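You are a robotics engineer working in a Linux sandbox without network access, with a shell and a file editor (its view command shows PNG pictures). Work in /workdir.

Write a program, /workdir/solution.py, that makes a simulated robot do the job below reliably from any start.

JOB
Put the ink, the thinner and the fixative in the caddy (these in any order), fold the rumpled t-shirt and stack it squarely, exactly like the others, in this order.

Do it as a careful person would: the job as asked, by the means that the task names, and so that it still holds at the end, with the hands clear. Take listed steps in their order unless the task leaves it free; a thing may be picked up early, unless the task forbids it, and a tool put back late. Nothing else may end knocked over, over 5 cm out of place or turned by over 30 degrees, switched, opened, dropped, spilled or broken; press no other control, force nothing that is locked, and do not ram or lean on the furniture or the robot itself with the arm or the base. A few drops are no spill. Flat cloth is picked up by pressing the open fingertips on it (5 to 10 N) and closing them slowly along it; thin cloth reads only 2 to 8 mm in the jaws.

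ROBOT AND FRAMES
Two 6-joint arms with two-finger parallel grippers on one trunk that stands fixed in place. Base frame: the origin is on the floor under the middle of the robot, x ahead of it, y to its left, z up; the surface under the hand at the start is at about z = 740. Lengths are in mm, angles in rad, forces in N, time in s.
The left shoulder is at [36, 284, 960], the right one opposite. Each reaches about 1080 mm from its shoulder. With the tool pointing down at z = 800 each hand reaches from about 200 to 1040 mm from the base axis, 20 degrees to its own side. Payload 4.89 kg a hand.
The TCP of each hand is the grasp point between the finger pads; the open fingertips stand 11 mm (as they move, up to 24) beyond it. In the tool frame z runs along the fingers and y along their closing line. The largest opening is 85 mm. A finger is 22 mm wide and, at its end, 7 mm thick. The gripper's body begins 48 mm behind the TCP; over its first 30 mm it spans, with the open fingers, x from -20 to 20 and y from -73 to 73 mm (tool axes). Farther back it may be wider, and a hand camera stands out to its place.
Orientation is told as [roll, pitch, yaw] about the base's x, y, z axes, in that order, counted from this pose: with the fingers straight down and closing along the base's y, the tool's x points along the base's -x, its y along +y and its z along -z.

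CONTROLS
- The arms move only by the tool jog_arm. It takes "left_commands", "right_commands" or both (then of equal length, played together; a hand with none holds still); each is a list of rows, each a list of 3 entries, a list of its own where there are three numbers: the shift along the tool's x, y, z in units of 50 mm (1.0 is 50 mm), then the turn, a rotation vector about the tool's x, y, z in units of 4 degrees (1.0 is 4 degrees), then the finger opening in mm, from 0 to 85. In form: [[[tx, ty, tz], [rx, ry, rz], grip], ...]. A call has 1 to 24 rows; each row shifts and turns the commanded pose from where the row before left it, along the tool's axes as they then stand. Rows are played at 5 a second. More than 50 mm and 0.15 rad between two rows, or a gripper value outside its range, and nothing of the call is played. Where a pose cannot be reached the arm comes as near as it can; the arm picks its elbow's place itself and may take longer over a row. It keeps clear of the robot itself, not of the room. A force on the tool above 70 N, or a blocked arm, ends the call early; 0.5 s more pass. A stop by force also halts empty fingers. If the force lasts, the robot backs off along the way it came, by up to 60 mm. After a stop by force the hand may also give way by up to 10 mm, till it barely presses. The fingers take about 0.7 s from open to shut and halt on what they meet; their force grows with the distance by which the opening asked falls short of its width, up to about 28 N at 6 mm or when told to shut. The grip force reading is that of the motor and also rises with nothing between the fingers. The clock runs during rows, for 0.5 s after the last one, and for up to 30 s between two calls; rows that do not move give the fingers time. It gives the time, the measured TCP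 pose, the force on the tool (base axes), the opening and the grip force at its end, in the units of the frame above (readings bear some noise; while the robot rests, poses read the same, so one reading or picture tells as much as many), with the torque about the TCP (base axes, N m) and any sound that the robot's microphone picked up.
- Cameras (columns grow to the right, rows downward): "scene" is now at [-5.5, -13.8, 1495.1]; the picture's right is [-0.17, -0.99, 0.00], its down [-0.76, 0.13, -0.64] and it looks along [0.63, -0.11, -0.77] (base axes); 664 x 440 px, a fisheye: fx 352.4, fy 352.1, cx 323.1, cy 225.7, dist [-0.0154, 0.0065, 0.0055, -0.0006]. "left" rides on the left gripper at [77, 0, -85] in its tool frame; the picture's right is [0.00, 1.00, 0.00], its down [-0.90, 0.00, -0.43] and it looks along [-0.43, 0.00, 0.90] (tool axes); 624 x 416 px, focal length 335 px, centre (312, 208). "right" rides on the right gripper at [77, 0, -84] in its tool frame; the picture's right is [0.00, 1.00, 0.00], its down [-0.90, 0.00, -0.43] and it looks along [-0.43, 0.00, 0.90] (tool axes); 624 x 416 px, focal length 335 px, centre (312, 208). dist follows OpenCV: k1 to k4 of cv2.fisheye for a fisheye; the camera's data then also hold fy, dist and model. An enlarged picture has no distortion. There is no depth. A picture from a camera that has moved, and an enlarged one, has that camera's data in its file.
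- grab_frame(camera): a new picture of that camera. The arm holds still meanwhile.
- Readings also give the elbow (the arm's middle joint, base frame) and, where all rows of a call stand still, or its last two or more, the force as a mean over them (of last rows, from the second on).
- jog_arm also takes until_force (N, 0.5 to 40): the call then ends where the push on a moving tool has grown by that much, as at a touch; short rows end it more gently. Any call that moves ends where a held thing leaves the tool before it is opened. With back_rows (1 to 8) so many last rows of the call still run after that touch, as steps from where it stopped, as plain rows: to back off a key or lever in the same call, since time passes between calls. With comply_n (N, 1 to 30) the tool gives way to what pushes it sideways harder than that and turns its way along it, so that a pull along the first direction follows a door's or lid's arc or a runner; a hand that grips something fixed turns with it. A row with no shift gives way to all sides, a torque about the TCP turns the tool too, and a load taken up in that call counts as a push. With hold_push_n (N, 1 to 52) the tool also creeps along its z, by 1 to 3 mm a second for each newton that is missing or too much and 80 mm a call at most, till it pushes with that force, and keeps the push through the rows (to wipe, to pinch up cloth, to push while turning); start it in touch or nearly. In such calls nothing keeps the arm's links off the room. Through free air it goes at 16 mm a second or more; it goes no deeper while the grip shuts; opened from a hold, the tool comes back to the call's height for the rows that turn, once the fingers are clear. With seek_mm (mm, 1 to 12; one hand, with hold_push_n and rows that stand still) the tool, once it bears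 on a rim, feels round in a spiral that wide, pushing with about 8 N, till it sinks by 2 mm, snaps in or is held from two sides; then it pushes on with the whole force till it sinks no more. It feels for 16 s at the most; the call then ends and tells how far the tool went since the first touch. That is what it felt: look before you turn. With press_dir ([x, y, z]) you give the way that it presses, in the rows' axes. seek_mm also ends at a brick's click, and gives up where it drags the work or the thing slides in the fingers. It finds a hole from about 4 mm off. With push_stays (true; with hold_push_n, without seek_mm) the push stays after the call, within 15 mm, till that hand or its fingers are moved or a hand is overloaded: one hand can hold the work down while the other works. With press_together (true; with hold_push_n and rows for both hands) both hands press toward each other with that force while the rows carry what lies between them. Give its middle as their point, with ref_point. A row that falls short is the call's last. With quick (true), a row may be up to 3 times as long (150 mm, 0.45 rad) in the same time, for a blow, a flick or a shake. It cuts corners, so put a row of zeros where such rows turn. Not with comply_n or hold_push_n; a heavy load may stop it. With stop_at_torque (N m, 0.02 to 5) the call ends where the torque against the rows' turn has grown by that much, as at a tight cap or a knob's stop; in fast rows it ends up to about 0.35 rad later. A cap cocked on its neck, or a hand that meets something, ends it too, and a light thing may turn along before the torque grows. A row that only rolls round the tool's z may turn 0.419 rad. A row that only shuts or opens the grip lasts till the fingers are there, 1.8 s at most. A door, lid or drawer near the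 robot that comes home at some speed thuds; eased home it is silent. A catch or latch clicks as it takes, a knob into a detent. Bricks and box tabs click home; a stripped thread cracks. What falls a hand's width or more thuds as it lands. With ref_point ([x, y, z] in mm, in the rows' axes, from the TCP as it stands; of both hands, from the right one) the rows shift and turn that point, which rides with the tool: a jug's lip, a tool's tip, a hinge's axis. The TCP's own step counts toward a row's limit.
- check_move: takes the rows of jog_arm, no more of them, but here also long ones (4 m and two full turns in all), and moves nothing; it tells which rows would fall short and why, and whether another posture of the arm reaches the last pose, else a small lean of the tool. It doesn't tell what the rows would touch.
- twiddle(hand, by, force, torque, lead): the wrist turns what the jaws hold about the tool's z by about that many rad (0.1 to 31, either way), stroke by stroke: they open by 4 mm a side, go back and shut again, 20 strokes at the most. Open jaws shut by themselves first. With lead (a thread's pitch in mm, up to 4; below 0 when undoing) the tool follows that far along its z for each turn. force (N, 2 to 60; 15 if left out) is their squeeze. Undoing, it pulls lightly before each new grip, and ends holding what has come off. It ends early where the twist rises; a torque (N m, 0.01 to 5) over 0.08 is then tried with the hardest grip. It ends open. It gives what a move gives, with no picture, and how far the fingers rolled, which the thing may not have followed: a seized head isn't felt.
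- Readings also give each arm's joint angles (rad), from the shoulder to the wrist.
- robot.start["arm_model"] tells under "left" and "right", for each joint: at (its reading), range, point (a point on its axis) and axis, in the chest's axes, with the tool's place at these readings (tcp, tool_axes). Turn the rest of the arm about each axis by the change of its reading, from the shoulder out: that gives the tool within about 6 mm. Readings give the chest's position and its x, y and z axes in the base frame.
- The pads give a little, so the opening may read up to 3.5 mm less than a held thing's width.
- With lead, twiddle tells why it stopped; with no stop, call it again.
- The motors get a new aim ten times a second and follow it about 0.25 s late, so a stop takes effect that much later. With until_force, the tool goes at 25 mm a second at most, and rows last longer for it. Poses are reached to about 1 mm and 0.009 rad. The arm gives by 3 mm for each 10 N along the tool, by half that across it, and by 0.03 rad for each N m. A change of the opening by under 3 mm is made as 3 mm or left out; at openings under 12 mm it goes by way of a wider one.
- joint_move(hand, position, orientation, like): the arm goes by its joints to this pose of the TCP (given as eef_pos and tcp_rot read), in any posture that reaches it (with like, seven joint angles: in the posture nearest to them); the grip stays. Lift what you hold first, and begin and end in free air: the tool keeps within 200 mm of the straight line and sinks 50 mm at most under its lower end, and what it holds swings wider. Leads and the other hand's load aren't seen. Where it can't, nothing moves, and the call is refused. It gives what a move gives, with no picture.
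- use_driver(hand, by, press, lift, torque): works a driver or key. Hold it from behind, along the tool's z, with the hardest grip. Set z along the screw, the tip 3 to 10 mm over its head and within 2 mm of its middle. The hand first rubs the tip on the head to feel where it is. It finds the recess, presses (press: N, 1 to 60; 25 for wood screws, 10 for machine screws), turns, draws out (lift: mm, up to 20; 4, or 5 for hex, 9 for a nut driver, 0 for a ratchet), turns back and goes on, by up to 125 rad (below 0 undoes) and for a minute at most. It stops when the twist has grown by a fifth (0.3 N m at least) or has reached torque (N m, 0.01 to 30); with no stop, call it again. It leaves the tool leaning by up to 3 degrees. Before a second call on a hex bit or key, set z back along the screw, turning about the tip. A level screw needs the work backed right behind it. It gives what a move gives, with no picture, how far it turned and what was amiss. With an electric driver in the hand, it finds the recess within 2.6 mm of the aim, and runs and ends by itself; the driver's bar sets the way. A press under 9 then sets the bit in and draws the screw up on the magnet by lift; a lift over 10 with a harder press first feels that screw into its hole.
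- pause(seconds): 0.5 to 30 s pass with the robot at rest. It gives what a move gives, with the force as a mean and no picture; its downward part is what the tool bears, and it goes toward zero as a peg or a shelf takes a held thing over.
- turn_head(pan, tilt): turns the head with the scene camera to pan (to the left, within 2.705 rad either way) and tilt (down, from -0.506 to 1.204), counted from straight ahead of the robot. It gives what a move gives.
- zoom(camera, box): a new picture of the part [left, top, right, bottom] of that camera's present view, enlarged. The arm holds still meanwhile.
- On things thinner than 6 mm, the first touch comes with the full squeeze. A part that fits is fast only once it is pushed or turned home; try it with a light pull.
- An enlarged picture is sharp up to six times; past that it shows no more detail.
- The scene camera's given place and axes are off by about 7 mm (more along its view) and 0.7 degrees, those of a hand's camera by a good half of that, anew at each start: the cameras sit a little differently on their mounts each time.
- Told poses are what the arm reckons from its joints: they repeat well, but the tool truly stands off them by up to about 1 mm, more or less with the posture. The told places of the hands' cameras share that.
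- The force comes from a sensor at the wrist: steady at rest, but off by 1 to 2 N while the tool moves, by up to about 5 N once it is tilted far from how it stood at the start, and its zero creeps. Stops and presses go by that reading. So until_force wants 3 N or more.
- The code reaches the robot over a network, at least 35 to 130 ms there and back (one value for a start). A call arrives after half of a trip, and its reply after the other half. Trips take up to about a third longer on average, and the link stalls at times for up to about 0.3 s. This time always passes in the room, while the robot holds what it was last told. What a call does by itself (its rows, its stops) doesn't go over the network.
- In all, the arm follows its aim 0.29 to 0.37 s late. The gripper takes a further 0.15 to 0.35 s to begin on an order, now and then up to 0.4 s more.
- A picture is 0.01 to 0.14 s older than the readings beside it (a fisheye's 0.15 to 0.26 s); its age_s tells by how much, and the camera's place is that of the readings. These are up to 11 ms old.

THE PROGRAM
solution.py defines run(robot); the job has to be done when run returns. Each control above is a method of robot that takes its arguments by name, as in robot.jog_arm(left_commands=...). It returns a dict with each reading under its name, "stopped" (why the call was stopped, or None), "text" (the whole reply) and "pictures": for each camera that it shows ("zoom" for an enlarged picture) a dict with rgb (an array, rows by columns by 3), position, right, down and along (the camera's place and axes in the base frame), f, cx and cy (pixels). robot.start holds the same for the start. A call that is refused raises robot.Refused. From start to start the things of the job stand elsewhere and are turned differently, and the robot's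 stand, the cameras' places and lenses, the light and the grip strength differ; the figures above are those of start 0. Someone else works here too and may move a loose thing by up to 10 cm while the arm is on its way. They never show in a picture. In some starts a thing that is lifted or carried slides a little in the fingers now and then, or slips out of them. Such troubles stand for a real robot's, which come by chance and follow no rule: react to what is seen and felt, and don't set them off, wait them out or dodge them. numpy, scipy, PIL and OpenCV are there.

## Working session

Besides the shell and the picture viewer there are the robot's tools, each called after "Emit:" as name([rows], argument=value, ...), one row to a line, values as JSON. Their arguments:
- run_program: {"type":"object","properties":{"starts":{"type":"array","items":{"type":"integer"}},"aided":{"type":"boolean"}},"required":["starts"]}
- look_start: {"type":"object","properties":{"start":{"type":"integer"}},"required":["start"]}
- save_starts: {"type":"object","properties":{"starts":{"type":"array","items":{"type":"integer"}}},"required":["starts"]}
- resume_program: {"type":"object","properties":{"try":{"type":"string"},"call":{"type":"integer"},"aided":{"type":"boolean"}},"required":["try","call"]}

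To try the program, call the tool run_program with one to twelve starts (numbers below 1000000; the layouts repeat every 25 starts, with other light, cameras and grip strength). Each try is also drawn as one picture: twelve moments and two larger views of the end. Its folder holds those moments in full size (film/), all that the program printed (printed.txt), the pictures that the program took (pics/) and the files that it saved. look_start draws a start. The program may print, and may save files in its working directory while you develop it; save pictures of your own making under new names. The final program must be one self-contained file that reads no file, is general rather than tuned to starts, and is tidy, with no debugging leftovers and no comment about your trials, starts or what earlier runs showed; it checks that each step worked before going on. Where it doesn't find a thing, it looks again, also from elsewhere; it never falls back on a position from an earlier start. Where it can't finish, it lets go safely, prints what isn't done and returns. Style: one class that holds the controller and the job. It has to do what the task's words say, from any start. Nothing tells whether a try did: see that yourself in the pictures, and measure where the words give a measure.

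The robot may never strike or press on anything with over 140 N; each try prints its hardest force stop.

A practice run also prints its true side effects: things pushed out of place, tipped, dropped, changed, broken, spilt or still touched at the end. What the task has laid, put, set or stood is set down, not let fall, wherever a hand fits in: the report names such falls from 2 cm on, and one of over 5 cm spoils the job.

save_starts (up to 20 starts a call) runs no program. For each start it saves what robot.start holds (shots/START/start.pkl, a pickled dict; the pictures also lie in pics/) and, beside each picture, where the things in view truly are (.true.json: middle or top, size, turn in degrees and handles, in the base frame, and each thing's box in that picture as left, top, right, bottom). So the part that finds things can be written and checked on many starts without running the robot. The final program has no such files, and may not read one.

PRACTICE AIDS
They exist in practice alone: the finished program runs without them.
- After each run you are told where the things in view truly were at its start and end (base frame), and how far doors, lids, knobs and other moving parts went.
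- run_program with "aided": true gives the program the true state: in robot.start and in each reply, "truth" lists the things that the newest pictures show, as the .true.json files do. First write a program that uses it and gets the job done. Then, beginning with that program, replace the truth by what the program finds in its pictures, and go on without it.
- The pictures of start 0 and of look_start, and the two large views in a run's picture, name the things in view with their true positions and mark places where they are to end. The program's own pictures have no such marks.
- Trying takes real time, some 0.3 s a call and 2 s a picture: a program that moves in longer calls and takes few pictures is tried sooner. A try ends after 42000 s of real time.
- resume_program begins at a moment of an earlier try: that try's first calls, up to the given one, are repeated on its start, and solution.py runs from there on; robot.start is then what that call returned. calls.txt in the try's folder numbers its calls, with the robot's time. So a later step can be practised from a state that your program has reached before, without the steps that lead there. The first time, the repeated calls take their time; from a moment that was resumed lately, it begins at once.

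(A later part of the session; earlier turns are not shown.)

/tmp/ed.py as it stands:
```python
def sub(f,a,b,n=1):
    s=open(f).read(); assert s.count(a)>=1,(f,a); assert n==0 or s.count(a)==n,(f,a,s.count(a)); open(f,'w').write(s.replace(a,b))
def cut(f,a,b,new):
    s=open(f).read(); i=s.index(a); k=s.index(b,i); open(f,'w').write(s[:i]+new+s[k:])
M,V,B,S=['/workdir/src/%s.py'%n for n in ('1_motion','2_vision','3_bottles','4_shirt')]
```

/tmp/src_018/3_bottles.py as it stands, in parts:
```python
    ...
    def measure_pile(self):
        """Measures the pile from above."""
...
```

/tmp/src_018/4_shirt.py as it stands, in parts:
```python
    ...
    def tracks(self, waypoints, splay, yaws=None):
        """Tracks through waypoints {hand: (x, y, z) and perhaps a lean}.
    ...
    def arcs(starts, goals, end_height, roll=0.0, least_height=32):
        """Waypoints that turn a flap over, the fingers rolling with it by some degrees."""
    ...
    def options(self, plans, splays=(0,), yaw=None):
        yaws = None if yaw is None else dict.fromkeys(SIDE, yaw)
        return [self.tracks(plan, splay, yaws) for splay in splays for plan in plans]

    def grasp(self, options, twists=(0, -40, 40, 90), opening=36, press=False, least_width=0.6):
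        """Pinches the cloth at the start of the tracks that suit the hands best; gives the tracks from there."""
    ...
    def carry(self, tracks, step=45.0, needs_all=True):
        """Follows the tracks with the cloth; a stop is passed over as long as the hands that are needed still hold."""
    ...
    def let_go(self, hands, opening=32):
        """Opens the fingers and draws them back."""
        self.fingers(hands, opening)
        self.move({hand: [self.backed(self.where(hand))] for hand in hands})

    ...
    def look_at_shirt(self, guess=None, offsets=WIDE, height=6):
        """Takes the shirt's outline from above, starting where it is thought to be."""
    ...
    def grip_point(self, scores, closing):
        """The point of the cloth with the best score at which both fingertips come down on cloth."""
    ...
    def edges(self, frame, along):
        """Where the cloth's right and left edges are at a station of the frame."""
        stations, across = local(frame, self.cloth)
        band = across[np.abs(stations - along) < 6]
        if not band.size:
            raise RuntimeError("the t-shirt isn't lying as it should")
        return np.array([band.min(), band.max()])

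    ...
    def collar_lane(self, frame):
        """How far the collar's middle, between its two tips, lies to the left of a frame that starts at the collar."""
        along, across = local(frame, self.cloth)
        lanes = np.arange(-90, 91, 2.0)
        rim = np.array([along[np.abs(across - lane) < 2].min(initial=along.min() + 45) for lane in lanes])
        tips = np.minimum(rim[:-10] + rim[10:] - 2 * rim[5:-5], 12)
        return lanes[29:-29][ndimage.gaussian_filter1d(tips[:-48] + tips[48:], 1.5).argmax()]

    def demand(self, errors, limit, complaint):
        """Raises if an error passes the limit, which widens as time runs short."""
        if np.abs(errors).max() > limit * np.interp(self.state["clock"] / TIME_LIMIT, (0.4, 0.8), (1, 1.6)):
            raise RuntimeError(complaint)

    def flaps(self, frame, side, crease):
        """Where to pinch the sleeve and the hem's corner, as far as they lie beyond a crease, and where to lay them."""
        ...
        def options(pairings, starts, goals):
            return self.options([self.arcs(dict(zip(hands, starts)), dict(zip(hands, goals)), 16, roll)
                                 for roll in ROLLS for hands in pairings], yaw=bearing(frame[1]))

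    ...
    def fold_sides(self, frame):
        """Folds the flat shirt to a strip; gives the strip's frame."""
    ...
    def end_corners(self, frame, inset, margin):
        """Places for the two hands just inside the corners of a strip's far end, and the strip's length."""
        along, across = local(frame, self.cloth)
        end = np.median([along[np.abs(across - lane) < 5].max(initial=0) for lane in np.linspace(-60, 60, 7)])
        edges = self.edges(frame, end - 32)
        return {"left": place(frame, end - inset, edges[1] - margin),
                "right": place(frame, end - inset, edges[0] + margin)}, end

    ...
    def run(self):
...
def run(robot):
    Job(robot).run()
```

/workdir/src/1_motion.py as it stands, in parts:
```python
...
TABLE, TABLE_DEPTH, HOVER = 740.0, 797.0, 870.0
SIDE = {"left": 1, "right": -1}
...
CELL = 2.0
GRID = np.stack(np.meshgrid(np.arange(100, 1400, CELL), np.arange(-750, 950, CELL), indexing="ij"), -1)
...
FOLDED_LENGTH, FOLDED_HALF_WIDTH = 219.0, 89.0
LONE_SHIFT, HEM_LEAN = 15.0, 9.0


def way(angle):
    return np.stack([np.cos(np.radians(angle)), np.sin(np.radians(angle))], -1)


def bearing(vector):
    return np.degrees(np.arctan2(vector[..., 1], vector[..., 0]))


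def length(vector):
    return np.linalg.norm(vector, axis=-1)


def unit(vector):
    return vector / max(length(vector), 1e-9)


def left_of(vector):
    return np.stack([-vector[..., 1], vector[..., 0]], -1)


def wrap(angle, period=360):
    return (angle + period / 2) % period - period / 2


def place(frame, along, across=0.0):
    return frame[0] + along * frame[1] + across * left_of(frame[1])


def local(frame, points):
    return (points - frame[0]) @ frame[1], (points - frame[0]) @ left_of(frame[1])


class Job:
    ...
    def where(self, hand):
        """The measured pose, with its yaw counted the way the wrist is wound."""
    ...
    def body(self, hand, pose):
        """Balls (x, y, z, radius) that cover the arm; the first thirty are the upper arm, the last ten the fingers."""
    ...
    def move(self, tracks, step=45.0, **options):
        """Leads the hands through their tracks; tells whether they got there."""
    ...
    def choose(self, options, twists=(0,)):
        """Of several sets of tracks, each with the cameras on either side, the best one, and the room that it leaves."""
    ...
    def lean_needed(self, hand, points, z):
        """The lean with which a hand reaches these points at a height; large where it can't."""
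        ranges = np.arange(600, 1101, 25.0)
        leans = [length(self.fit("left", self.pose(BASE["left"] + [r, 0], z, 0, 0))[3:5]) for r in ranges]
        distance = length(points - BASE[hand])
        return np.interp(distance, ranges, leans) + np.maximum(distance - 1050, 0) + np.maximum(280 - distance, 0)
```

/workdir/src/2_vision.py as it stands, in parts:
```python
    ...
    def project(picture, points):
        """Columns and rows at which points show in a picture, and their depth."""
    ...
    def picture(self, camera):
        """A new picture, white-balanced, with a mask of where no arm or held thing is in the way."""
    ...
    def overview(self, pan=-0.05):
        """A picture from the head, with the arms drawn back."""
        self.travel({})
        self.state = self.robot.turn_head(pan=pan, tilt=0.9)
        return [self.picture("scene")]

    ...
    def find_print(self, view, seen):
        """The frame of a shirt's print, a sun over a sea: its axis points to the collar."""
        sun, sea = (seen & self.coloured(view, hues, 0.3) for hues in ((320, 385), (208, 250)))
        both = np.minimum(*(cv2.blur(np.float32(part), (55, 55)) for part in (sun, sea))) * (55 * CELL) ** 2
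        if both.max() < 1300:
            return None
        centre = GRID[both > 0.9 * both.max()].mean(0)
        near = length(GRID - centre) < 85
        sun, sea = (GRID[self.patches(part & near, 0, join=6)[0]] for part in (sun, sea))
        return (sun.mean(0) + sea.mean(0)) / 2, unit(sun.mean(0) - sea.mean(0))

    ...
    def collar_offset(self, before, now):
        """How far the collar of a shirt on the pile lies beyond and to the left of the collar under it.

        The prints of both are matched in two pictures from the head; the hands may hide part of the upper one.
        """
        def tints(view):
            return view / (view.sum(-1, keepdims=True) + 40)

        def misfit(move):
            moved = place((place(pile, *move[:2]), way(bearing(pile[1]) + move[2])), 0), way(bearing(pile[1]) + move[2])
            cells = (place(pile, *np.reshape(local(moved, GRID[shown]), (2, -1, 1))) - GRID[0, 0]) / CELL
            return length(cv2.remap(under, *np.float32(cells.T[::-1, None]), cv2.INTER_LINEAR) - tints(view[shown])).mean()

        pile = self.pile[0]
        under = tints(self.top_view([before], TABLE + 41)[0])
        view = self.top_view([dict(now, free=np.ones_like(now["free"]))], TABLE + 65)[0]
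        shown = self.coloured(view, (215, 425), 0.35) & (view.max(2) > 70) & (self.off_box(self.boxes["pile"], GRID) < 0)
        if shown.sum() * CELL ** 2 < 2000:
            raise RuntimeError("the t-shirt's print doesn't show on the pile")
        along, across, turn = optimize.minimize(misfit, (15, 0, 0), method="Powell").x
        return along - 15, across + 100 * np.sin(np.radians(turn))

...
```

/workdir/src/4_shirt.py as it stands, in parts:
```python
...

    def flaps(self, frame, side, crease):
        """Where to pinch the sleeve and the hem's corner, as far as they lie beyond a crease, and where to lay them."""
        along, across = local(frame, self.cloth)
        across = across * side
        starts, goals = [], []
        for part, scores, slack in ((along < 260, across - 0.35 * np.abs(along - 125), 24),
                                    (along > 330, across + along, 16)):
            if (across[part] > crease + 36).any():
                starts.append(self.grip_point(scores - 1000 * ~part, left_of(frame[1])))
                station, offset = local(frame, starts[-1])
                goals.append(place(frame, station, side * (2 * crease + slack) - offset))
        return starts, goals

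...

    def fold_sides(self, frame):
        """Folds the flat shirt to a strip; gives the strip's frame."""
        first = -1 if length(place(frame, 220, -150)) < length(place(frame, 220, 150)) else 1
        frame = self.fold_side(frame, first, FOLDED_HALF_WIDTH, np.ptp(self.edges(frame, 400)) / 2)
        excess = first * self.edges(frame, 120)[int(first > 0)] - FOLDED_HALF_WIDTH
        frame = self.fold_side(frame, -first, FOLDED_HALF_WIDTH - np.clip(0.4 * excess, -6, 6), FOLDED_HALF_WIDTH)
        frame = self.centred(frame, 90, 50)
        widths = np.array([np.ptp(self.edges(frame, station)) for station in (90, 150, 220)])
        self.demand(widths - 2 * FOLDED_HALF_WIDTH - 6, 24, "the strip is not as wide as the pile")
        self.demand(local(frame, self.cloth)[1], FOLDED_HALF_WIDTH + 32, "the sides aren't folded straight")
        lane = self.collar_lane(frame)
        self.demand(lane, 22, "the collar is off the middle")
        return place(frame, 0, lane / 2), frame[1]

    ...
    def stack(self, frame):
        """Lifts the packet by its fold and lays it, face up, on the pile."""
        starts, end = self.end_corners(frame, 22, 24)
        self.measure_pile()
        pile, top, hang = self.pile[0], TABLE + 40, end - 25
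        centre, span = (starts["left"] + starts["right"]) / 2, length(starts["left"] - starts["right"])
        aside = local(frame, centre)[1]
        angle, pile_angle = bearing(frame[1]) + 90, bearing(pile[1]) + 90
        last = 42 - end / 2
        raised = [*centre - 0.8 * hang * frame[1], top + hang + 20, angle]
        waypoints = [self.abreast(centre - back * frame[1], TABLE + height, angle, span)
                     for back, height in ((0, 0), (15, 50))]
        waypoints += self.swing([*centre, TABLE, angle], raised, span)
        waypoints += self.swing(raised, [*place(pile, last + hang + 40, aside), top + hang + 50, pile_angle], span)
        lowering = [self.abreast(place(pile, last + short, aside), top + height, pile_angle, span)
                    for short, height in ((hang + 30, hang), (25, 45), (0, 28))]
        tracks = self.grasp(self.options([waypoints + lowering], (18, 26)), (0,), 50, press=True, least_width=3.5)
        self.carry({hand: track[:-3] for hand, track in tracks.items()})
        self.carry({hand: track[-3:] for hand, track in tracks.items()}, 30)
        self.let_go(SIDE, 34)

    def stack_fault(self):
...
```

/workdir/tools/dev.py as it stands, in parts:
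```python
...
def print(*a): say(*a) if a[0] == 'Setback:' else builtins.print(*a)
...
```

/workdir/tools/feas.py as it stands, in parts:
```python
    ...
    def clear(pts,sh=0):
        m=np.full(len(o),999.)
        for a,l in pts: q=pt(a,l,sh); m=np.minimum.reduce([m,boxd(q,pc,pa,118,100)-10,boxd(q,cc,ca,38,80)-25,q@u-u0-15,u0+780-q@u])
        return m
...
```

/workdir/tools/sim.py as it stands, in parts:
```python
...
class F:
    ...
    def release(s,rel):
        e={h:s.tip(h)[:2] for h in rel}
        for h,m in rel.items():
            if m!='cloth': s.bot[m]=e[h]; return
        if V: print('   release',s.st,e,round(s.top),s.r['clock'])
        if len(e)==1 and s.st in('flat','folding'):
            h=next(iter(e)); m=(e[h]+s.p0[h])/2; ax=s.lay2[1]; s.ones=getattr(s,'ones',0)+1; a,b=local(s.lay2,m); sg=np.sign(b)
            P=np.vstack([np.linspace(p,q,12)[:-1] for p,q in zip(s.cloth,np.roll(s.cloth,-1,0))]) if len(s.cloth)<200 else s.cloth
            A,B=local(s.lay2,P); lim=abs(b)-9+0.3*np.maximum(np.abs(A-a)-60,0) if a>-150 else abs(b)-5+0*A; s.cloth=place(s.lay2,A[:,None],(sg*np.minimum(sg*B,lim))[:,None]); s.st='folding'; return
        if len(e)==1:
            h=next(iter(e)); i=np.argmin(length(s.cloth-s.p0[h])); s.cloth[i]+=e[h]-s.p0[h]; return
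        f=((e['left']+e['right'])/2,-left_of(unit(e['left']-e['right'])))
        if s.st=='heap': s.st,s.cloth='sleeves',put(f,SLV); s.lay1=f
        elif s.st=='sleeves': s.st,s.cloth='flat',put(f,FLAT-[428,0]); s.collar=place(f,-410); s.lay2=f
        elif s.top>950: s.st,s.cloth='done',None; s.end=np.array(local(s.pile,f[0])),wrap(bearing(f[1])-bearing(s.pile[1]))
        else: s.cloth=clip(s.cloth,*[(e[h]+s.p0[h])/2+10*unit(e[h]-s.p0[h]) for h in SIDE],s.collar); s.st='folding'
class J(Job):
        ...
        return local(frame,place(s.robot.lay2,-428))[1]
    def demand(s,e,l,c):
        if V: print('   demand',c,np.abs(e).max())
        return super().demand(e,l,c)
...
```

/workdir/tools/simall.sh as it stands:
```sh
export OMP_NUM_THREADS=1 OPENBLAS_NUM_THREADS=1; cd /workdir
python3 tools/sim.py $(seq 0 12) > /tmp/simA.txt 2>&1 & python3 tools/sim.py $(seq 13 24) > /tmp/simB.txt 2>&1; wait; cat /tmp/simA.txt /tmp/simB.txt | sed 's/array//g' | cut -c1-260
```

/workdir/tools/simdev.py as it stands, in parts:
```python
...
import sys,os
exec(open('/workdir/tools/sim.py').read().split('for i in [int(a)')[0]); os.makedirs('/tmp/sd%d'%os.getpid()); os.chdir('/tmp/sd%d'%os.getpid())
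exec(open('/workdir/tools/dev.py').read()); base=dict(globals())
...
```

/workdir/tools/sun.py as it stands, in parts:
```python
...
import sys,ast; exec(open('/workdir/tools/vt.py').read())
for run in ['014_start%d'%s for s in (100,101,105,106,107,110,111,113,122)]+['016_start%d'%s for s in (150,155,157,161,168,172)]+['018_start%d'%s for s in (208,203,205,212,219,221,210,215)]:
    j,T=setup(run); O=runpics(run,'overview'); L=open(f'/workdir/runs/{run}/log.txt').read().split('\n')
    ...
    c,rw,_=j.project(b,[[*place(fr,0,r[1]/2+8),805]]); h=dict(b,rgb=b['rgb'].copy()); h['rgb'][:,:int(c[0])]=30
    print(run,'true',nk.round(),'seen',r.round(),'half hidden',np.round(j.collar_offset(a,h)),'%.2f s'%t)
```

```bash
cd /workdir && cat > /tmp/e2.py <<'E'
exec(open('/tmp/ed.py').read())
sub(M,"LONE_SHIFT, HEM_LEAN = 15.0, 9.0\n",'''# Parts of a side to fold it by: how far from the collar, how closely to keep to that, and the cloth that the crease takes.
SLEEVE, SEAM, CORNER, STRAY_CORNER = (125, 0.35, 23), (355, 2.0, 14), (500, 1.0, 16), (500, 0.3, 0)
''')
sub(M,'''def local(frame, points):''','''def shifted(frame, along, across, turn):
    return place(frame, along, across), way(bearing(frame[1]) + turn)


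def local(frame, points):''')
sub(V,'''            moved = place((place(pile, *move[:2]), way(bearing(pile[1]) + move[2])), 0), way(bearing(pile[1]) + move[2])
            cells = (place(pile, *np.reshape(local(moved, GRID[shown]), (2, -1, 1))) - GRID[0, 0]) / CELL
            return length(cv2.remap(under, *np.float32(cells.T[::-1, None]), cv2.INTER_LINEAR) - tints(view[shown])).mean()
''','''            along, across = local(shifted(pile, *move), points)
            rows, columns = np.float32((place(pile, along[:, None], across[:, None]) - GRID[0, 0]) / CELL).T
            return length(cv2.remap(under, columns[None], rows[None], cv2.INTER_LINEAR) - upper).mean()
''')
sub(V,'''        if shown.sum() * CELL ** 2 < 2000:
''','''        points, upper = GRID[shown], tints(view[shown])
        if len(points) * CELL ** 2 < 2000:
''')
cut(S,"    def flaps(self, frame, side, crease):","    def fold_sides(self, frame):",'''    def flap(self, frame, side, crease, part):
        """Where to pinch a part of one side, and where to lay it for the side to fold along a crease."""
        station, closeness, slack = part
        along, across = local(frame, self.cloth)
        start = self.grip_point(side * across - closeness * np.abs(along - station), left_of(frame[1]))
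        along, across = local(frame, start)
        return start, place(frame, along, side * (2 * crease + slack) - across)

    def turning(self, frame, flaps, teams, least_height=32):
        """The options for turning flaps over at once, each team of hands taking them in its order."""
        starts, goals = zip(*flaps)
        return self.options([self.arcs(dict(zip(team, starts)), dict(zip(team, goals)), 16, roll, least_height)
                             for roll in ROLLS for team in teams], yaw=bearing(frame[1]))

    def turn_over(self, frame, tracks):
        self.carry(tracks, 30, needs_all=False)
        self.let_go(tracks)
        self.look_at_shirt(place(frame, 220), height=10)

    def turn_singly(self, frame, start, goal, least_height=32):
        self.turn_over(frame, self.grasp(self.turning(frame, [(start, goal)], [[hand] for hand in SIDE], least_height)))

    def fold_side(self, frame, side, crease, other_half):
        """Folds one side in, at once if both hands reach it, else seam first; gives the shirt's frame after that.

        The crease is to be this far from the middle, and at the hem the other edge is other_half from it.
        """
        def found_again(frame):
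            collar = place(frame, local(frame, self.cloth)[0].min(), self.collar_lane(frame))
            return collar, unit(place(frame, 400, self.edges(frame, 400)[int(side < 0)] + side * other_half) - collar)

        frame = found_again(frame)
        sleeve, seam, corner = (self.flap(frame, side, crease, part) for part in (SLEEVE, SEAM, CORNER))
        teams = [team for team in itertools.permutations(SIDE) if self.lean_needed(team[1], corner[0], TABLE) < 9]
        together = self.turning(frame, [sleeve, corner], teams)
        if together and self.choose(together, (0, -20, 20))[1] > 6:
            self.turn_over(frame, self.grasp(together, (0, -20, 20)))
        else:
            self.turn_singly(frame, *seam, least_height=42)
            self.turn_singly(frame, self.flap(frame, side, crease, SLEEVE)[0], sleeve[1])
        for mends_left in (3, 2, 1, 0):
            frame = found_again(frame)
            along, across = local(frame, self.cloth)
            shoulder, hem = ((side * across)[part].max() for part in (along < 260, along > 330))
            waist = side * self.edges(frame, 300)[int(side > 0)]
            if max(shoulder, hem) <= crease + 36 and hem <= waist + 24:
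                return frame
            if mends_left and shoulder > crease + 36:
                self.turn_singly(frame, *self.flap(frame, side, crease, SLEEVE))
            elif mends_left:
                start = self.flap(frame, side, crease, STRAY_CORNER)[0]
                self.turn_singly(frame, start, place(frame, along.max() - 16, side * 40), least_height=50)
        raise RuntimeError("a side doesn't stay folded")

''')
sub(S,'''        starts, end = self.end_corners(frame, 22, 24)
        self.measure_pile()
''','''        starts, end = self.end_corners(frame, 22, 24)
        self.measure_pile()
        before = self.overview()[0]
''')
sub(S,'''        self.carry({hand: track[-3:] for hand, track in tracks.items()}, 30)
        self.let_go(SIDE, 34)
''','''        self.lay_squarely({hand: track[-4:] for hand, track in tracks.items()}, (place(pile, last, aside), pile[1]), before)
        self.let_go(SIDE, 34)

    def lay_squarely(self, tracks, end, before):
        """Lowers the hanging packet onto the pile, then draws it on or lays it anew till its collar is over the one below.

        The tracks lead from where it hangs to the frame at their end; the picture shows the pile without it.
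        """
        goal, steps = end, (1, 2, 3)
        for _ in range(3):
            turn = wrap(bearing(goal[1]) - bearing(end[1]))
            self.carry({hand: [self.pose(place(goal, *local(end, pose[:2])), pose[2], pose[5] + turn, 0, pose[3:5])
                               for pose in (track[step] for step in steps)] for hand, track in tracks.items()}, 30)
            beyond, beside = self.collar_offset(before, self.picture("scene"))
            self.demand(beside, 25, "the packet hangs askew")
            if abs(beside) > 13:
                goal, steps = shifted(goal, -beyond, 0, -0.7 * np.degrees(beside / 175)), (2, 1, 0, 1, 2, 3)
            elif abs(beyond) > 9:
                goal, steps = shifted(goal, -beyond, 0, 0), (3,) if beyond > 0 else (2, 1, 0, 1, 2, 3)
            else:
                return
''')
E
python3 /tmp/e2.py; python3 tools/sun.py | head -4; grep -n "HEM_LEAN\|LONE_SHIFT\|flaps(" src/*.py tools/*.py
```

```text
014_start100 true [12.  1.] seen [11.  2.] half hidden [12. -0.] 0.35 s
014_start101 true [8. 3.] seen [ 6. 11.] half hidden [8. 4.] 0.27 s
014_start105 true [  6. -51.] seen [  1. -46.] half hidden [ -0. -43.] 0.30 s
014_start106 true [ 6. 11.] seen [12. 15.] half hidden [13.  9.] 0.33 s
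```

```bash
cd /workdir && cat > /tmp/e3.py <<'E'
exec(open('/tmp/ed.py').read())
sub(V,'''        The prints of both are matched in two pictures from the head; the hands may hide part of the upper one.
''','''        The prints of both are matched in two pictures from the head. None if the hands hide most of the upper one.
''')
sub(V,'''< 2000:
            raise RuntimeError("the t-shirt's print doesn't show on the pile")
''','''< 4200:
            return None
''')
sub(S,'''            beyond, beside = self.collar_offset(before, self.picture("scene"))
''','''            offset = self.collar_offset(before, self.picture("scene"))
            if offset is None:
                return
            beyond, beside = offset
''')
sub(S,"return start, place(frame, along, side * (2 * crease + slack) - across)","return start, place(frame, along, side * min(2 * crease + slack - side * across, 60))")
sub('/workdir/tools/sim.py','''    def demand(s,e,l,c):''','''    def collar_offset(s,a,b):
        r=super().collar_offset(a,b); s.looks=getattr(s,'looks',0)+1
        if s.looks==1:
            P=np.array([[*place(s.pile[0],u,v),805] for u in range(-35,75,5) for v in range(-55,56,5) if np.hypot(u-17,v)<56]); c,w,_=s.project(b,P); hid=np.zeros(len(P),bool)
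            for h in SIDE:
                B=s.body(h,s.where(h))[:-10]
                for cc,rr,d,rad in zip(*s.project(b,B[:,:3]),B[:,3]):
                    if d>100: hid|=np.hypot(c-cc,w-rr)<b['f']*rad/d
            print('   visible %.2f'%(1-hid.mean()),'pile',s.pile[0][0].round(),'offset',np.round(r), 'lean',s.where('left')[3:6].round(),s.where('right')[3:6].round())
        return [(-20,20),(15,-15),(0,0)][min(s.looks-1,2)]
    def demand(s,e,l,c):''')
E
python3 /tmp/e3.py; time bash tools/simall.sh
```

```text
    the strip is not as wide as the pile ['fold_and_stack', 'fold_sides', 'demand', 'demand'] folding
Not done: the t-shirt is not neatly folded and stacked ().
0 folding ones 2 calls 101 pics 33 clock 213.2 held 46 gap 80 lean 2 cpu 12 lay1 (([789., 309.]), -20) lay2 (([767., 226.]), -15) bot [-1.0, 48.0, -51.0] None
    the strip is not as wide as the pile ['fold_and_stack', 'fold_sides', 'demand', 'demand'] folding
Not done: the t-shirt is not neatly folded and stacked ().
1 folding ones 2 calls 101 pics 33 clock 214.2 held 46 gap 80 lean 2 cpu 13 lay1 (([816., 280.]), -20) lay2 (([767., 212.]), -15) bot [-51.0, -1.0, 49.0] None
    the strip is not as wide as the pile ['fold_and_stack', 'fold_sides', 'demand', 'demand'] folding
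Not done: the t-shirt is not neatly folded and stacked ().
2 folding ones 4 calls 123 pics 39 clock 252.0 held 53 gap 105 lean 30 cpu 15 lay1 (([998., 112.]), 0) lay2 (([1023.,  106.]), -20) bot [51.0, -49.0, 1.0] None
   plan heap room 15 unwound [0, 6] 
    the strip is not as wide as the pile ['fold_and_stack', 'fold_sides', 'demand', 'demand'] folding
Not done: the t-shirt is not neatly folded and stacked ().
3 folding ones 2 calls 101 pics 33 clock 208.0 held 46 gap 32 lean 6 cpu 12 lay1 (([733., 155.]), -30) lay2 (([753.,  80.]), -30) bot [-1.0, -51.0, 49.0] None
    the strip is not as wide as the pile ['fold_and_stack', 'fold_sides', 'demand', 'demand'] folding
Not done: the t-shirt is not neatly folded and stacked ().
4 folding ones 2 calls 101 pics 33 clock 212.6 held 46 gap 43 lean 2 cpu 11 lay1 (([802., 239.]), -20) lay2 (([742., 175.]), -20) bot [49.0, -1.0, -51.0] None
    the strip is not as wide as the pile ['fold_and_stack', 'fold_sides', 'demand', 'demand'] folding
Not done: the t-shirt is not neatly folded and stacked ().
5 folding ones 4 calls 112 pics 36 clock 235.4 held 51 gap 65 lean 13 cpu 15 lay1 (([718., 436.]), 0) lay2 (([776., 373.]), -10) bot [1.0, 51.0, -49.0] None
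    the strip is not as wide as the pile ['fold_and_stack', 'fold_sides', 'demand', 'demand'] folding
Not done: the t-shirt is not neatly folded and stacked ().
6 folding ones 2 calls 101 pics 33 clock 213.8 held 46 gap 88 lean 2 cpu 12 lay1 (([788., 308.]), -10) lay2 (([753., 239.]), -15) bot [-51.0, -1.0, 49.0] None
    the strip is not as wide as the pile ['fold_and_stack', 'fold_sides', 'demand', 'demand'] folding
Not done: the t-shirt is not neatly folded and stacked ().
7 folding ones 2 calls 111 pics 36 clock 221.4 held 50 gap 113 lean 20 cpu 14 lay1 (([789., -41.]), -30) lay2 (([837.,  10.]), -30) bot [-1.0, 49.0, -51.0] None
    the strip is not as wide as the pile ['fold_and_stack', 'fold_sides', 'demand', 'demand'] folding
Not done: the t-shirt is not neatly folded and stacked ().
8 folding ones 2 calls 101 pics 33 clock 209.2 held 46 gap 80 lean 2 cpu 12 lay1 (([774., 279.]), -20) lay2 (([781., 197.]), -15) bot [-51.0, -1.0, 49.0] None
    the strip is not as wide as the pile ['fold_and_stack', 'fold_sides', 'demand', 'demand'] folding
Not done: the t-shirt is not neatly folded and stacked ().
9 folding ones 2 calls 101 pics 33 clock 210.0 held 46 gap 66 lean 2 cpu 12 lay1 (([760., 210.]), -20) lay2 (([770., 114.]), -25) bot [-1.0, 49.0, -51.0] None
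    the strip is not as wide as the pile ['fold_and_stack', 'fold_sides', 'demand', 'demand'] folding
Not done: the t-shirt is not neatly folded and stacked ().
10 folding ones 2 calls 101 pics 33 clock 212.6 held 46 gap 80 lean 2 cpu 12 lay1 (([746., 265.]), -20) lay2 (([767., 240.]), -15) bot [48.0, -51.0, -2.0] None
    the strip is not as wide as the pile ['fold_and_stack', 'fold_sides', 'demand', 'demand'] folding
Not done: the t-shirt is not neatly folded and stacked ().
11 folding ones 4 calls 111 pics 36 clock 232.4 held 51 gap 71 lean 8 cpu 14 lay1 (([802., 406.]), -10) lay2 (([789., 359.]), -10) bot [-50.0, 50.0, 0.0] None
    the strip is not as wide as the pile ['fold_and_stack', 'fold_sides', 'demand', 'demand'] folding
Not done: the t-shirt is not neatly folded and stacked ().
12 folding ones 2 calls 101 pics 33 clock 206.6 held 46 gap 67 lean 2 cpu 13 lay1 (([774., 197.]), -30) lay2 (([742., 149.]), -20) bot [49.0, -51.0, -1.0] None
    the strip is not as wide as the pile ['fold_and_stack', 'fold_sides', 'demand', 'demand'] folding
Not done: the t-shirt is not neatly folded and stacked ().
13 folding ones 2 calls 101 pics 33 clock 217.4 held 46 gap 64 lean 14 cpu 12 lay1 (([788., 363.]), -10) lay2 (([784., 273.]), -20) bot [1.0, -49.0, 51.0] None
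    the strip is not as wide as the pile ['fold_and_stack', 'fold_sides', 'demand', 'demand'] folding
Not done: the t-shirt is not neatly folded and stacked ().
14 folding ones 2 calls 101 pics 33 clock 217.4 held 47 gap 40 lean 4 cpu 12 lay1 (([760., 336.]), -10) lay2 (([767., 253.]), -15) bot [1.0, 51.0, -48.0] None
    the strip is not as wide as the pile ['fold_and_stack', 'fold_sides', 'demand', 'demand'] folding
Not done: the t-shirt is not neatly folded and stacked ().
15 folding ones 2 calls 101 pics 33 clock 214.2 held 46 gap 78 lean 2 cpu 12 lay1 (([746., 251.]), -20) lay2 (([767., 211.]), -15) bot [-51.0, 49.0, -1.0] None
    the strip is not as wide as the pile ['fold_and_stack', 'fold_sides', 'demand', 'demand'] folding
Not done: the t-shirt is not neatly folded and stacked ().
16 folding ones 2 calls 101 pics 33 clock 206.0 held 47 gap 63 lean 2 cpu 12 lay1 (([719., 113.]), -30) lay2 (([753.,  66.]), -30) bot [49.0, -51.0, -1.0] None
    the strip is not as wide as the pile ['fold_and_stack', 'fold_sides', 'demand', 'demand'] folding
Not done: the t-shirt is not neatly folded and stacked ().
17 folding ones 2 calls 101 pics 33 clock 217.8 held 47 gap 81 lean 2 cpu 12 lay1 (([774., 280.]), -20) lay2 (([781., 197.]), -15) bot [-51.0, -1.0, 49.0] None
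    the strip is not as wide as the pile ['fold_and_stack', 'fold_sides', 'demand', 'demand'] folding
Not done: the t-shirt is not neatly folded and stacked ().
18 folding ones 2 calls 101 pics 33 clock 217.4 held 46 gap 38 lean 6 cpu 14 lay1 (([787., 322.]), -10) lay2 (([812., 252.]), -25) bot [-5.0, -55.0, 45.0] None
    the strip is not as wide as the pile ['fold_and_stack', 'fold_sides', 'demand', 'demand'] folding
Not done: the t-shirt is not neatly folded and stacked ().
19 folding ones 2 calls 101 pics 33 clock 206.6 held 47 gap 84 lean 2 cpu 11 lay1 (([690., 141.]), -30) lay2 (([739.,  80.]), -30) bot [49.0, -1.0, -51.0] None
    the strip is not as wide as the pile ['fold_and_stack', 'fold_sides', 'demand', 'demand'] folding
Not done: the t-shirt is not neatly folded and stacked ().
20 folding ones 2 calls 101 pics 33 clock 204.8 held 47 gap 114 lean 18 cpu 13 lay1 (([760., 139.]), -30) lay2 (([823.,  52.]), -30) bot [49.0, -1.0, -51.0] None
    the strip is not as wide as the pile ['fold_and_stack', 'fold_sides', 'demand', 'demand'] folding
Not done: the t-shirt is not neatly folded and stacked ().
21 folding ones 4 calls 122 pics 39 clock 248.0 held 53 gap 111 lean 29 cpu 13 lay1 (([970.,   0.]), 0) lay2 (([1019.,   29.]), -15) bot [49.0, -1.0, -51.0] None
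    the strip is not as wide as the pile ['fold_and_stack', 'fold_sides', 'demand', 'demand'] folding
Not done: the t-shirt is not neatly folded and stacked ().
22 folding ones 2 calls 101 pics 33 clock 210.0 held 46 gap 80 lean 2 cpu 11 lay1 (([788., 265.]), -20) lay2 (([753., 240.]), -15) bot [49.0, -51.0, -1.0] None
    the strip is not as wide as the pile ['fold_and_stack', 'fold_sides', 'demand', 'demand'] folding
Not done: the t-shirt is not neatly folded and stacked ().
23 folding ones 2 calls 114 pics 36 clock 234.2 held 48 gap 36 lean 28 cpu 12 lay1 (([942.,  -0.]), 0) lay2 (([971.,   9.]), -10) bot [-1.0, -52.0, 49.0] None
    the strip is not as wide as the pile ['fold_and_stack', 'fold_sides', 'demand', 'demand'] folding
Not done: the t-shirt is not neatly folded and stacked ().
24 folding ones 2 calls 101 pics 33 clock 205.8 held 46 gap 76 lean 2 cpu 12 lay1 (([774., 211.]), -20) lay2 (([742., 128.]), -25) bot [49.0, -51.0, -1.0] None
real	2m46.420s
user	5m2.815s
sys	0m8.723s
```

```bash
cd /workdir && python3 - <<'E'
exec(open('/tmp/ed.py').read())
sub('/workdir/tools/sim.py',"lim=abs(b)-9+0.3*np.maximum(np.abs(A-a)-60,0) if a>-150","lim=abs(b)-7+1.2*np.maximum(np.abs(A-a)-90,0) if a>-150")
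E
time bash tools/simall.sh | cut -c1-170
```

```text
   visible 0.80 pile [ 384. -141.] offset [-28.   3.] lean [  1. -18. -88.] [-1. 18. 92.]
0 done ones 2 calls 134 pics 43 clock 291.6 held 79 gap 59 lean 22 cpu 14 lay1 (([789., 309.]), -20) lay2 (([767., 226.]), -15) bot [-1.0, 48.0, -51.0] [-66.3   1.3]
   visible 0.85 pile [ 350. -118.] offset [-26.   2.] lean [  1. -18. -88.] [-1. 18. 92.]
1 done ones 2 calls 134 pics 43 clock 290.6 held 79 gap 72 lean 22 cpu 13 lay1 (([816., 280.]), -20) lay2 (([767., 212.]), -15) bot [-51.0, -1.0, 49.0] [-66.6   1. ]
   visible 0.12 pile [516.  28.] offset [-27. -14.] lean [ -12.  -13. -132.] [12. 13. 48.]
2 done ones 4 calls 156 pics 49 clock 328.6 held 86 gap 80 lean 35 cpu 18 lay1 (([998., 112.]), 0) lay2 (([1023.,  106.]), -20) bot [51.0, -49.0, 1.0] [-66.4   2.6]
   plan heap room 15 unwound [0, 6] 
   visible 0.76 pile [ 389. -192.] offset [-28.   8.] lean [ -0. -18. -91.] [ 0. 18. 89.]
3 done ones 2 calls 134 pics 43 clock 283.2 held 79 gap 32 lean 22 cpu 16 lay1 (([733., 155.]), -30) lay2 (([753.,  80.]), -30) bot [-1.0, -51.0, 49.0] [-66.2   0.8]
   visible 0.83 pile [ 349. -141.] offset [-27.   2.] lean [  0. -18. -90.] [-1. 17. 90.]
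4 done ones 2 calls 134 pics 43 clock 288.8 held 79 gap 43 lean 22 cpu 16 lay1 (([802., 239.]), -20) lay2 (([742., 175.]), -20) bot [49.0, -1.0, -51.0] [-67.4   1.2]
   visible 0.76 pile [409. -93.] offset [-29.   0.] lean [ -1. -18. -92.] [  1.  18. -92.]
5 done ones 4 calls 146 pics 46 clock 317.2 held 85 gap 40 lean 25 cpu 17 lay1 (([718., 436.]), 0) lay2 (([776., 373.]), -10) bot [1.0, 51.0, -49.0] [-66.6   1.1]
   visible 0.94 pile [345. -69.] offset [-26.   0.] lean [  0. -18. -90.] [ 0. 18. 90.]
6 done ones 2 calls 134 pics 43 clock 290.8 held 78 gap 74 lean 22 cpu 14 lay1 (([788., 308.]), -10) lay2 (([753., 239.]), -15) bot [-51.0, -1.0, 49.0] [-66.    2.2]
   visible 0.25 pile [ 492. -387.] offset [-31.  16.] lean [  1. -18. -87.] [-1. 18. 93.]
7 done ones 2 calls 144 pics 46 clock 296.0 held 84 gap 75 lean 22 cpu 16 lay1 (([789., -41.]), -30) lay2 (([837.,  10.]), -30) bot [-1.0, 49.0, -51.0] [-66.1  -0. ]
   visible 0.84 pile [ 399. -123.] offset [-28.   2.] lean [  0. -18. -89.] [-0. 18. 91.]
8 done ones 2 calls 134 pics 43 clock 285.0 held 79 gap 76 lean 22 cpu 16 lay1 (([774., 279.]), -20) lay2 (([781., 197.]), -15) bot [-51.0, -1.0, 49.0] [-66.5   1.3]
   visible 0.80 pile [ 353. -160.] offset [-27.   3.] lean [  0. -18. -89.] [-2. 17. 91.]
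9 done ones 2 calls 134 pics 43 clock 285.2 held 79 gap 66 lean 22 cpu 14 lay1 (([760., 210.]), -20) lay2 (([770., 114.]), -25) bot [-1.0, 49.0, -51.0] [-66.5   1.5]
   visible 0.95 pile [401. -61.] offset [-28.  -0.] lean [  0. -18. -90.] [ 0. 18. 90.]
10 done ones 2 calls 134 pics 43 clock 289.6 held 79 gap 49 lean 22 cpu 13 lay1 (([746., 265.]), -20) lay2 (([767., 240.]), -15) bot [48.0, -51.0, -2.0] [-66.4   1.1]
   visible 0.78 pile [ 387. -160.] offset [-28.   3.] lean [ -0. -18. -91.] [  0.  18. -91.]
11 done ones 4 calls 145 pics 46 clock 315.6 held 85 gap 40 lean 25 cpu 15 lay1 (([802., 406.]), -10) lay2 (([789., 359.]), -10) bot [-50.0, 50.0, 0.0] [-66.4   1.2]
   visible 0.79 pile [ 369. -160.] offset [-27.   3.] lean [  0. -18. -90.] [-0. 18. 90.]
12 done ones 2 calls 134 pics 43 clock 281.8 held 79 gap 67 lean 22 cpu 13 lay1 (([774., 197.]), -30) lay2 (([742., 149.]), -20) bot [49.0, -51.0, -1.0] [-67.3   1.2]
   visible 0.90 pile [407.   3.] offset [-28.  -1.] lean [ -3. -18. -99.] [ 3. 18. 81.]
13 done ones 2 calls 134 pics 43 clock 297.0 held 79 gap 60 lean 22 cpu 15 lay1 (([788., 363.]), -10) lay2 (([784., 273.]), -20) bot [1.0, -49.0, 51.0] [-66.5   1.3]
   visible 0.77 pile [ 400. -171.] offset [-28.   3.] lean [ -0. -18. -90.] [ 0. 18. 90.]
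14 done ones 2 calls 134 pics 43 clock 296.2 held 80 gap 40 lean 22 cpu 14 lay1 (([760., 336.]), -10) lay2 (([767., 253.]), -15) bot [1.0, 51.0, -48.0] [-66.3   0.3]
   visible 0.85 pile [398. -94.] offset [-28.   2.] lean [  2. -18. -85.] [-2. 18. 95.]
15 done ones 2 calls 134 pics 43 clock 290.2 held 79 gap 73 lean 22 cpu 14 lay1 (([746., 251.]), -20) lay2 (([767., 211.]), -15) bot [-51.0, 49.0, -1.0] [-66.6   1.9]
   visible 0.63 pile [ 410. -240.] offset [-29.  10.] lean [ -0. -18. -90.] [-0. 18. 90.]
16 done ones 2 calls 134 pics 43 clock 281.2 held 80 gap 63 lean 22 cpu 15 lay1 (([719., 113.]), -30) lay2 (([753.,  66.]), -30) bot [49.0, -51.0, -1.0] [-66.4   1.2]
   visible 0.70 pile [ 402. -206.] offset [-28.   9.] lean [ -0. -18. -90.] [-0. 18. 90.]
17 done ones 2 calls 134 pics 43 clock 293.4 held 80 gap 75 lean 22 cpu 17 lay1 (([774., 280.]), -20) lay2 (([781., 197.]), -15) bot [-51.0, -1.0, 49.0] [-66.5   1.4]
   visible 0.98 pile [336.  19.] offset [-26.   1.] lean [  0. -18. -89.] [-0. 18. 91.]
18 done ones 2 calls 134 pics 43 clock 295.0 held 78 gap 38 lean 22 cpu 16 lay1 (([787., 322.]), -10) lay2 (([812., 252.]), -25) bot [-5.0, -55.0, 45.0] [-66.1   1.1]
   visible 0.70 pile [ 392. -210.] offset [-28.   5.] lean [  0. -18. -90.] [ 0. 18. 90.]
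19 done ones 2 calls 134 pics 43 clock 281.2 held 80 gap 57 lean 22 cpu 14 lay1 (([690., 141.]), -30) lay2 (([739.,  80.]), -30) bot [49.0, -1.0, -51.0] [-66.4   1.2]
   visible 0.74 pile [ 457. -211.] offset [-30.   8.] lean [ -1. -18. -92.] [ 1. 18. 88.]
20 done ones 2 calls 134 pics 43 clock 279.4 held 80 gap 78 lean 22 cpu 15 lay1 (([760., 139.]), -30) lay2 (([823.,  52.]), -30) bot [49.0, -1.0, -51.0] [-66.6   0.8]
   visible 0.46 pile [487. -82.] offset [-28.  -8.] lean [ -12.  -13. -133.] [12. 13. 47.]
21 done ones 4 calls 155 pics 49 clock 322.4 held 86 gap 78 lean 33 cpu 18 lay1 (([970.,   0.]), 0) lay2 (([1019.,   29.]), -15) bot [49.0, -1.0, -51.0] [-65.3   1.3]
   visible 0.95 pile [370. -60.] offset [-27.  -0.] lean [ -0. -18. -90.] [-0. 18. 90.]
22 done ones 2 calls 134 pics 43 clock 286.6 held 79 gap 74 lean 22 cpu 13 lay1 (([788., 265.]), -20) lay2 (([753., 240.]), -15) bot [49.0, -51.0, -1.0] [-66.3   1.2]
   visible 0.68 pile [ 419. -150.] offset [-28.  -5.] lean [ -13.  -13. -134.] [13. 13. 46.]
23 done ones 2 calls 147 pics 46 clock 308.4 held 81 gap 36 lean 28 cpu 14 lay1 (([942.,  -0.]), 0) lay2 (([971.,   9.]), -10) bot [-1.0, -52.0, 49.0] [-65.1   1.5]
   visible 0.80 pile [ 343. -136.] offset [-26.   3.] lean [  1. -18. -86.] [-2. 18. 94.]
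24 done ones 2 calls 134 pics 43 clock 281.6 held 79 gap 53 lean 22 cpu 14 lay1 (([774., 211.]), -20) lay2 (([742., 128.]), -25) bot [49.0, -51.0, -1.0] [-66.2   0.9]
real	3m17.888s
user	6m5.244s
sys	0m10.379s
```

```bash
cd /workdir && cat > /tmp/t.py <<'E'
import sys; src=open('/workdir/tools/sun.py').read()
src=src.replace("for run in [","from scipy import optimize as O_\n_m=O_.minimize\ndef mm(*a,**k):\n    r=_m(*a,**k); RES.append(round(float(r.fun),3)); return r\nRES=[]; O_.minimize=mm\nfor run in [",1)
src=src.replace("print(run,'true',nk.round(),'seen',r.round(),'half hidden',np.round(j.collar_offset(a,h)),'%.2f s'%t)",
"""hh=j.collar_offset(a,h); g=dict(b,rgb=b['rgb'].copy()); cv2.circle(g['rgb'],(int(c[0])-15,int(rw[0])-8),24,(120,160,225),-1); gg=j.collar_offset(a,g)
    print(run,nk.round(),r.round(),hh and np.round(hh),gg and np.round(gg),RES); RES.clear()
    if run[-3:] in ('210','215'):
        hsv=cv2.cvtColor(b['rgb'],cv2.COLOR_RGB2HSV); m=(hsv[...,1]>.3)&(hsv[...,0]>180)&(hsv[...,0]<260)&(hsv[...,2]>120); print(np.histogram(hsv[...,0][m],np.arange(190,245,5))[0])""")
exec(src)
E
python3 /tmp/t.py
```

```text
014_start100 [12.  1.] [11.  2.] [12. -0.] [ -17. -145.] [0.022, 0.022, 0.124]
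014_start101 [8. 3.] [ 6. 11.] [8. 4.] [  36. -120.] [0.022, 0.021, 0.114]
014_start105 [  6. -51.] [  1. -46.] [ -0. -43.] [ -15. -146.] [0.022, 0.02, 0.113]
014_start106 [ 6. 11.] [12. 15.] [13.  9.] [ 17. -38.] [0.021, 0.02, 0.148]
014_start107 [11. 10.] [14. 14.] [14. 17.] [ -27. -150.] [0.017, 0.017, 0.129]
014_start110 [ 9. -7.] [14.  4.] [15. -1.] [  7. -92.] [0.02, 0.022, 0.125]
014_start111 [-7.  1.] [-7.  6.] [-6. -4.] [-12. -79.] [0.021, 0.017, 0.125]
014_start113 [ 21. -11.] [22. -1.] [22. -2.] [ 80. 126.] [0.014, 0.014, 0.135]
014_start122 [21.  3.] [25. 10.] [26.  4.] [202. -36.] [0.014, 0.013, 0.155]
016_start150 [-23.  -6.] [-13. -18.] None [ -6. -77.] [0.044, 0.132]
016_start155 [-15.  11.] [-5. 16.] [-4. 10.] [ -2. -12.] [0.031, 0.028, 0.13]
016_start157 [-9.  8.] [-3.  9.] [-0. -4.] [   0. -379.] [0.032, 0.032, 0.118]
016_start161 [-9. -4.] [-4.  2.] [-3. -1.] [ -4. -51.] [0.024, 0.024, 0.127]
016_start168 [-3.  1.] [2. 5.] [2. 5.] [  20. -116.] [0.016, 0.014, 0.114]
016_start172 [-17.  14.] [-22.  15.] None [-22.  16.] [0.021, 0.136]
018_start208 [ 6. -8.] [  6. -10.] [ 5. -8.] [  41. -123.] [0.026, 0.022, 0.113]
018_start203 [-11.   8.] [-3.  4.] None [   6. -393.] [0.034, 0.116]
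018_start205 [-17.   0.] [-0. -5.] None [   5. -382.] [0.043, 0.116]
018_start212 [-11.   4.] [-13.   2.] [-12.   1.] [-13.  -3.] [0.019, 0.018, 0.126]
018_start219 [-9. 14.] [ 2. 11.] None [   4. -392.] [0.035, 0.112]
018_start221 [-24.  -4.] [-19.  12.] None [ -14. -365.] [0.048, 0.118]
018_start210 [16. -8.] [ 8. -8.] None [  7. -79.] [0.023, 0.128]
[   0    0 8945 1388    6   31  386   78   18    1]
018_start215 [ 1. 27.] [ 7. 19.] None [  34. -122.] [0.036, 0.116]
[    0    30 15244   771     2    44   312    67     5     4]
```

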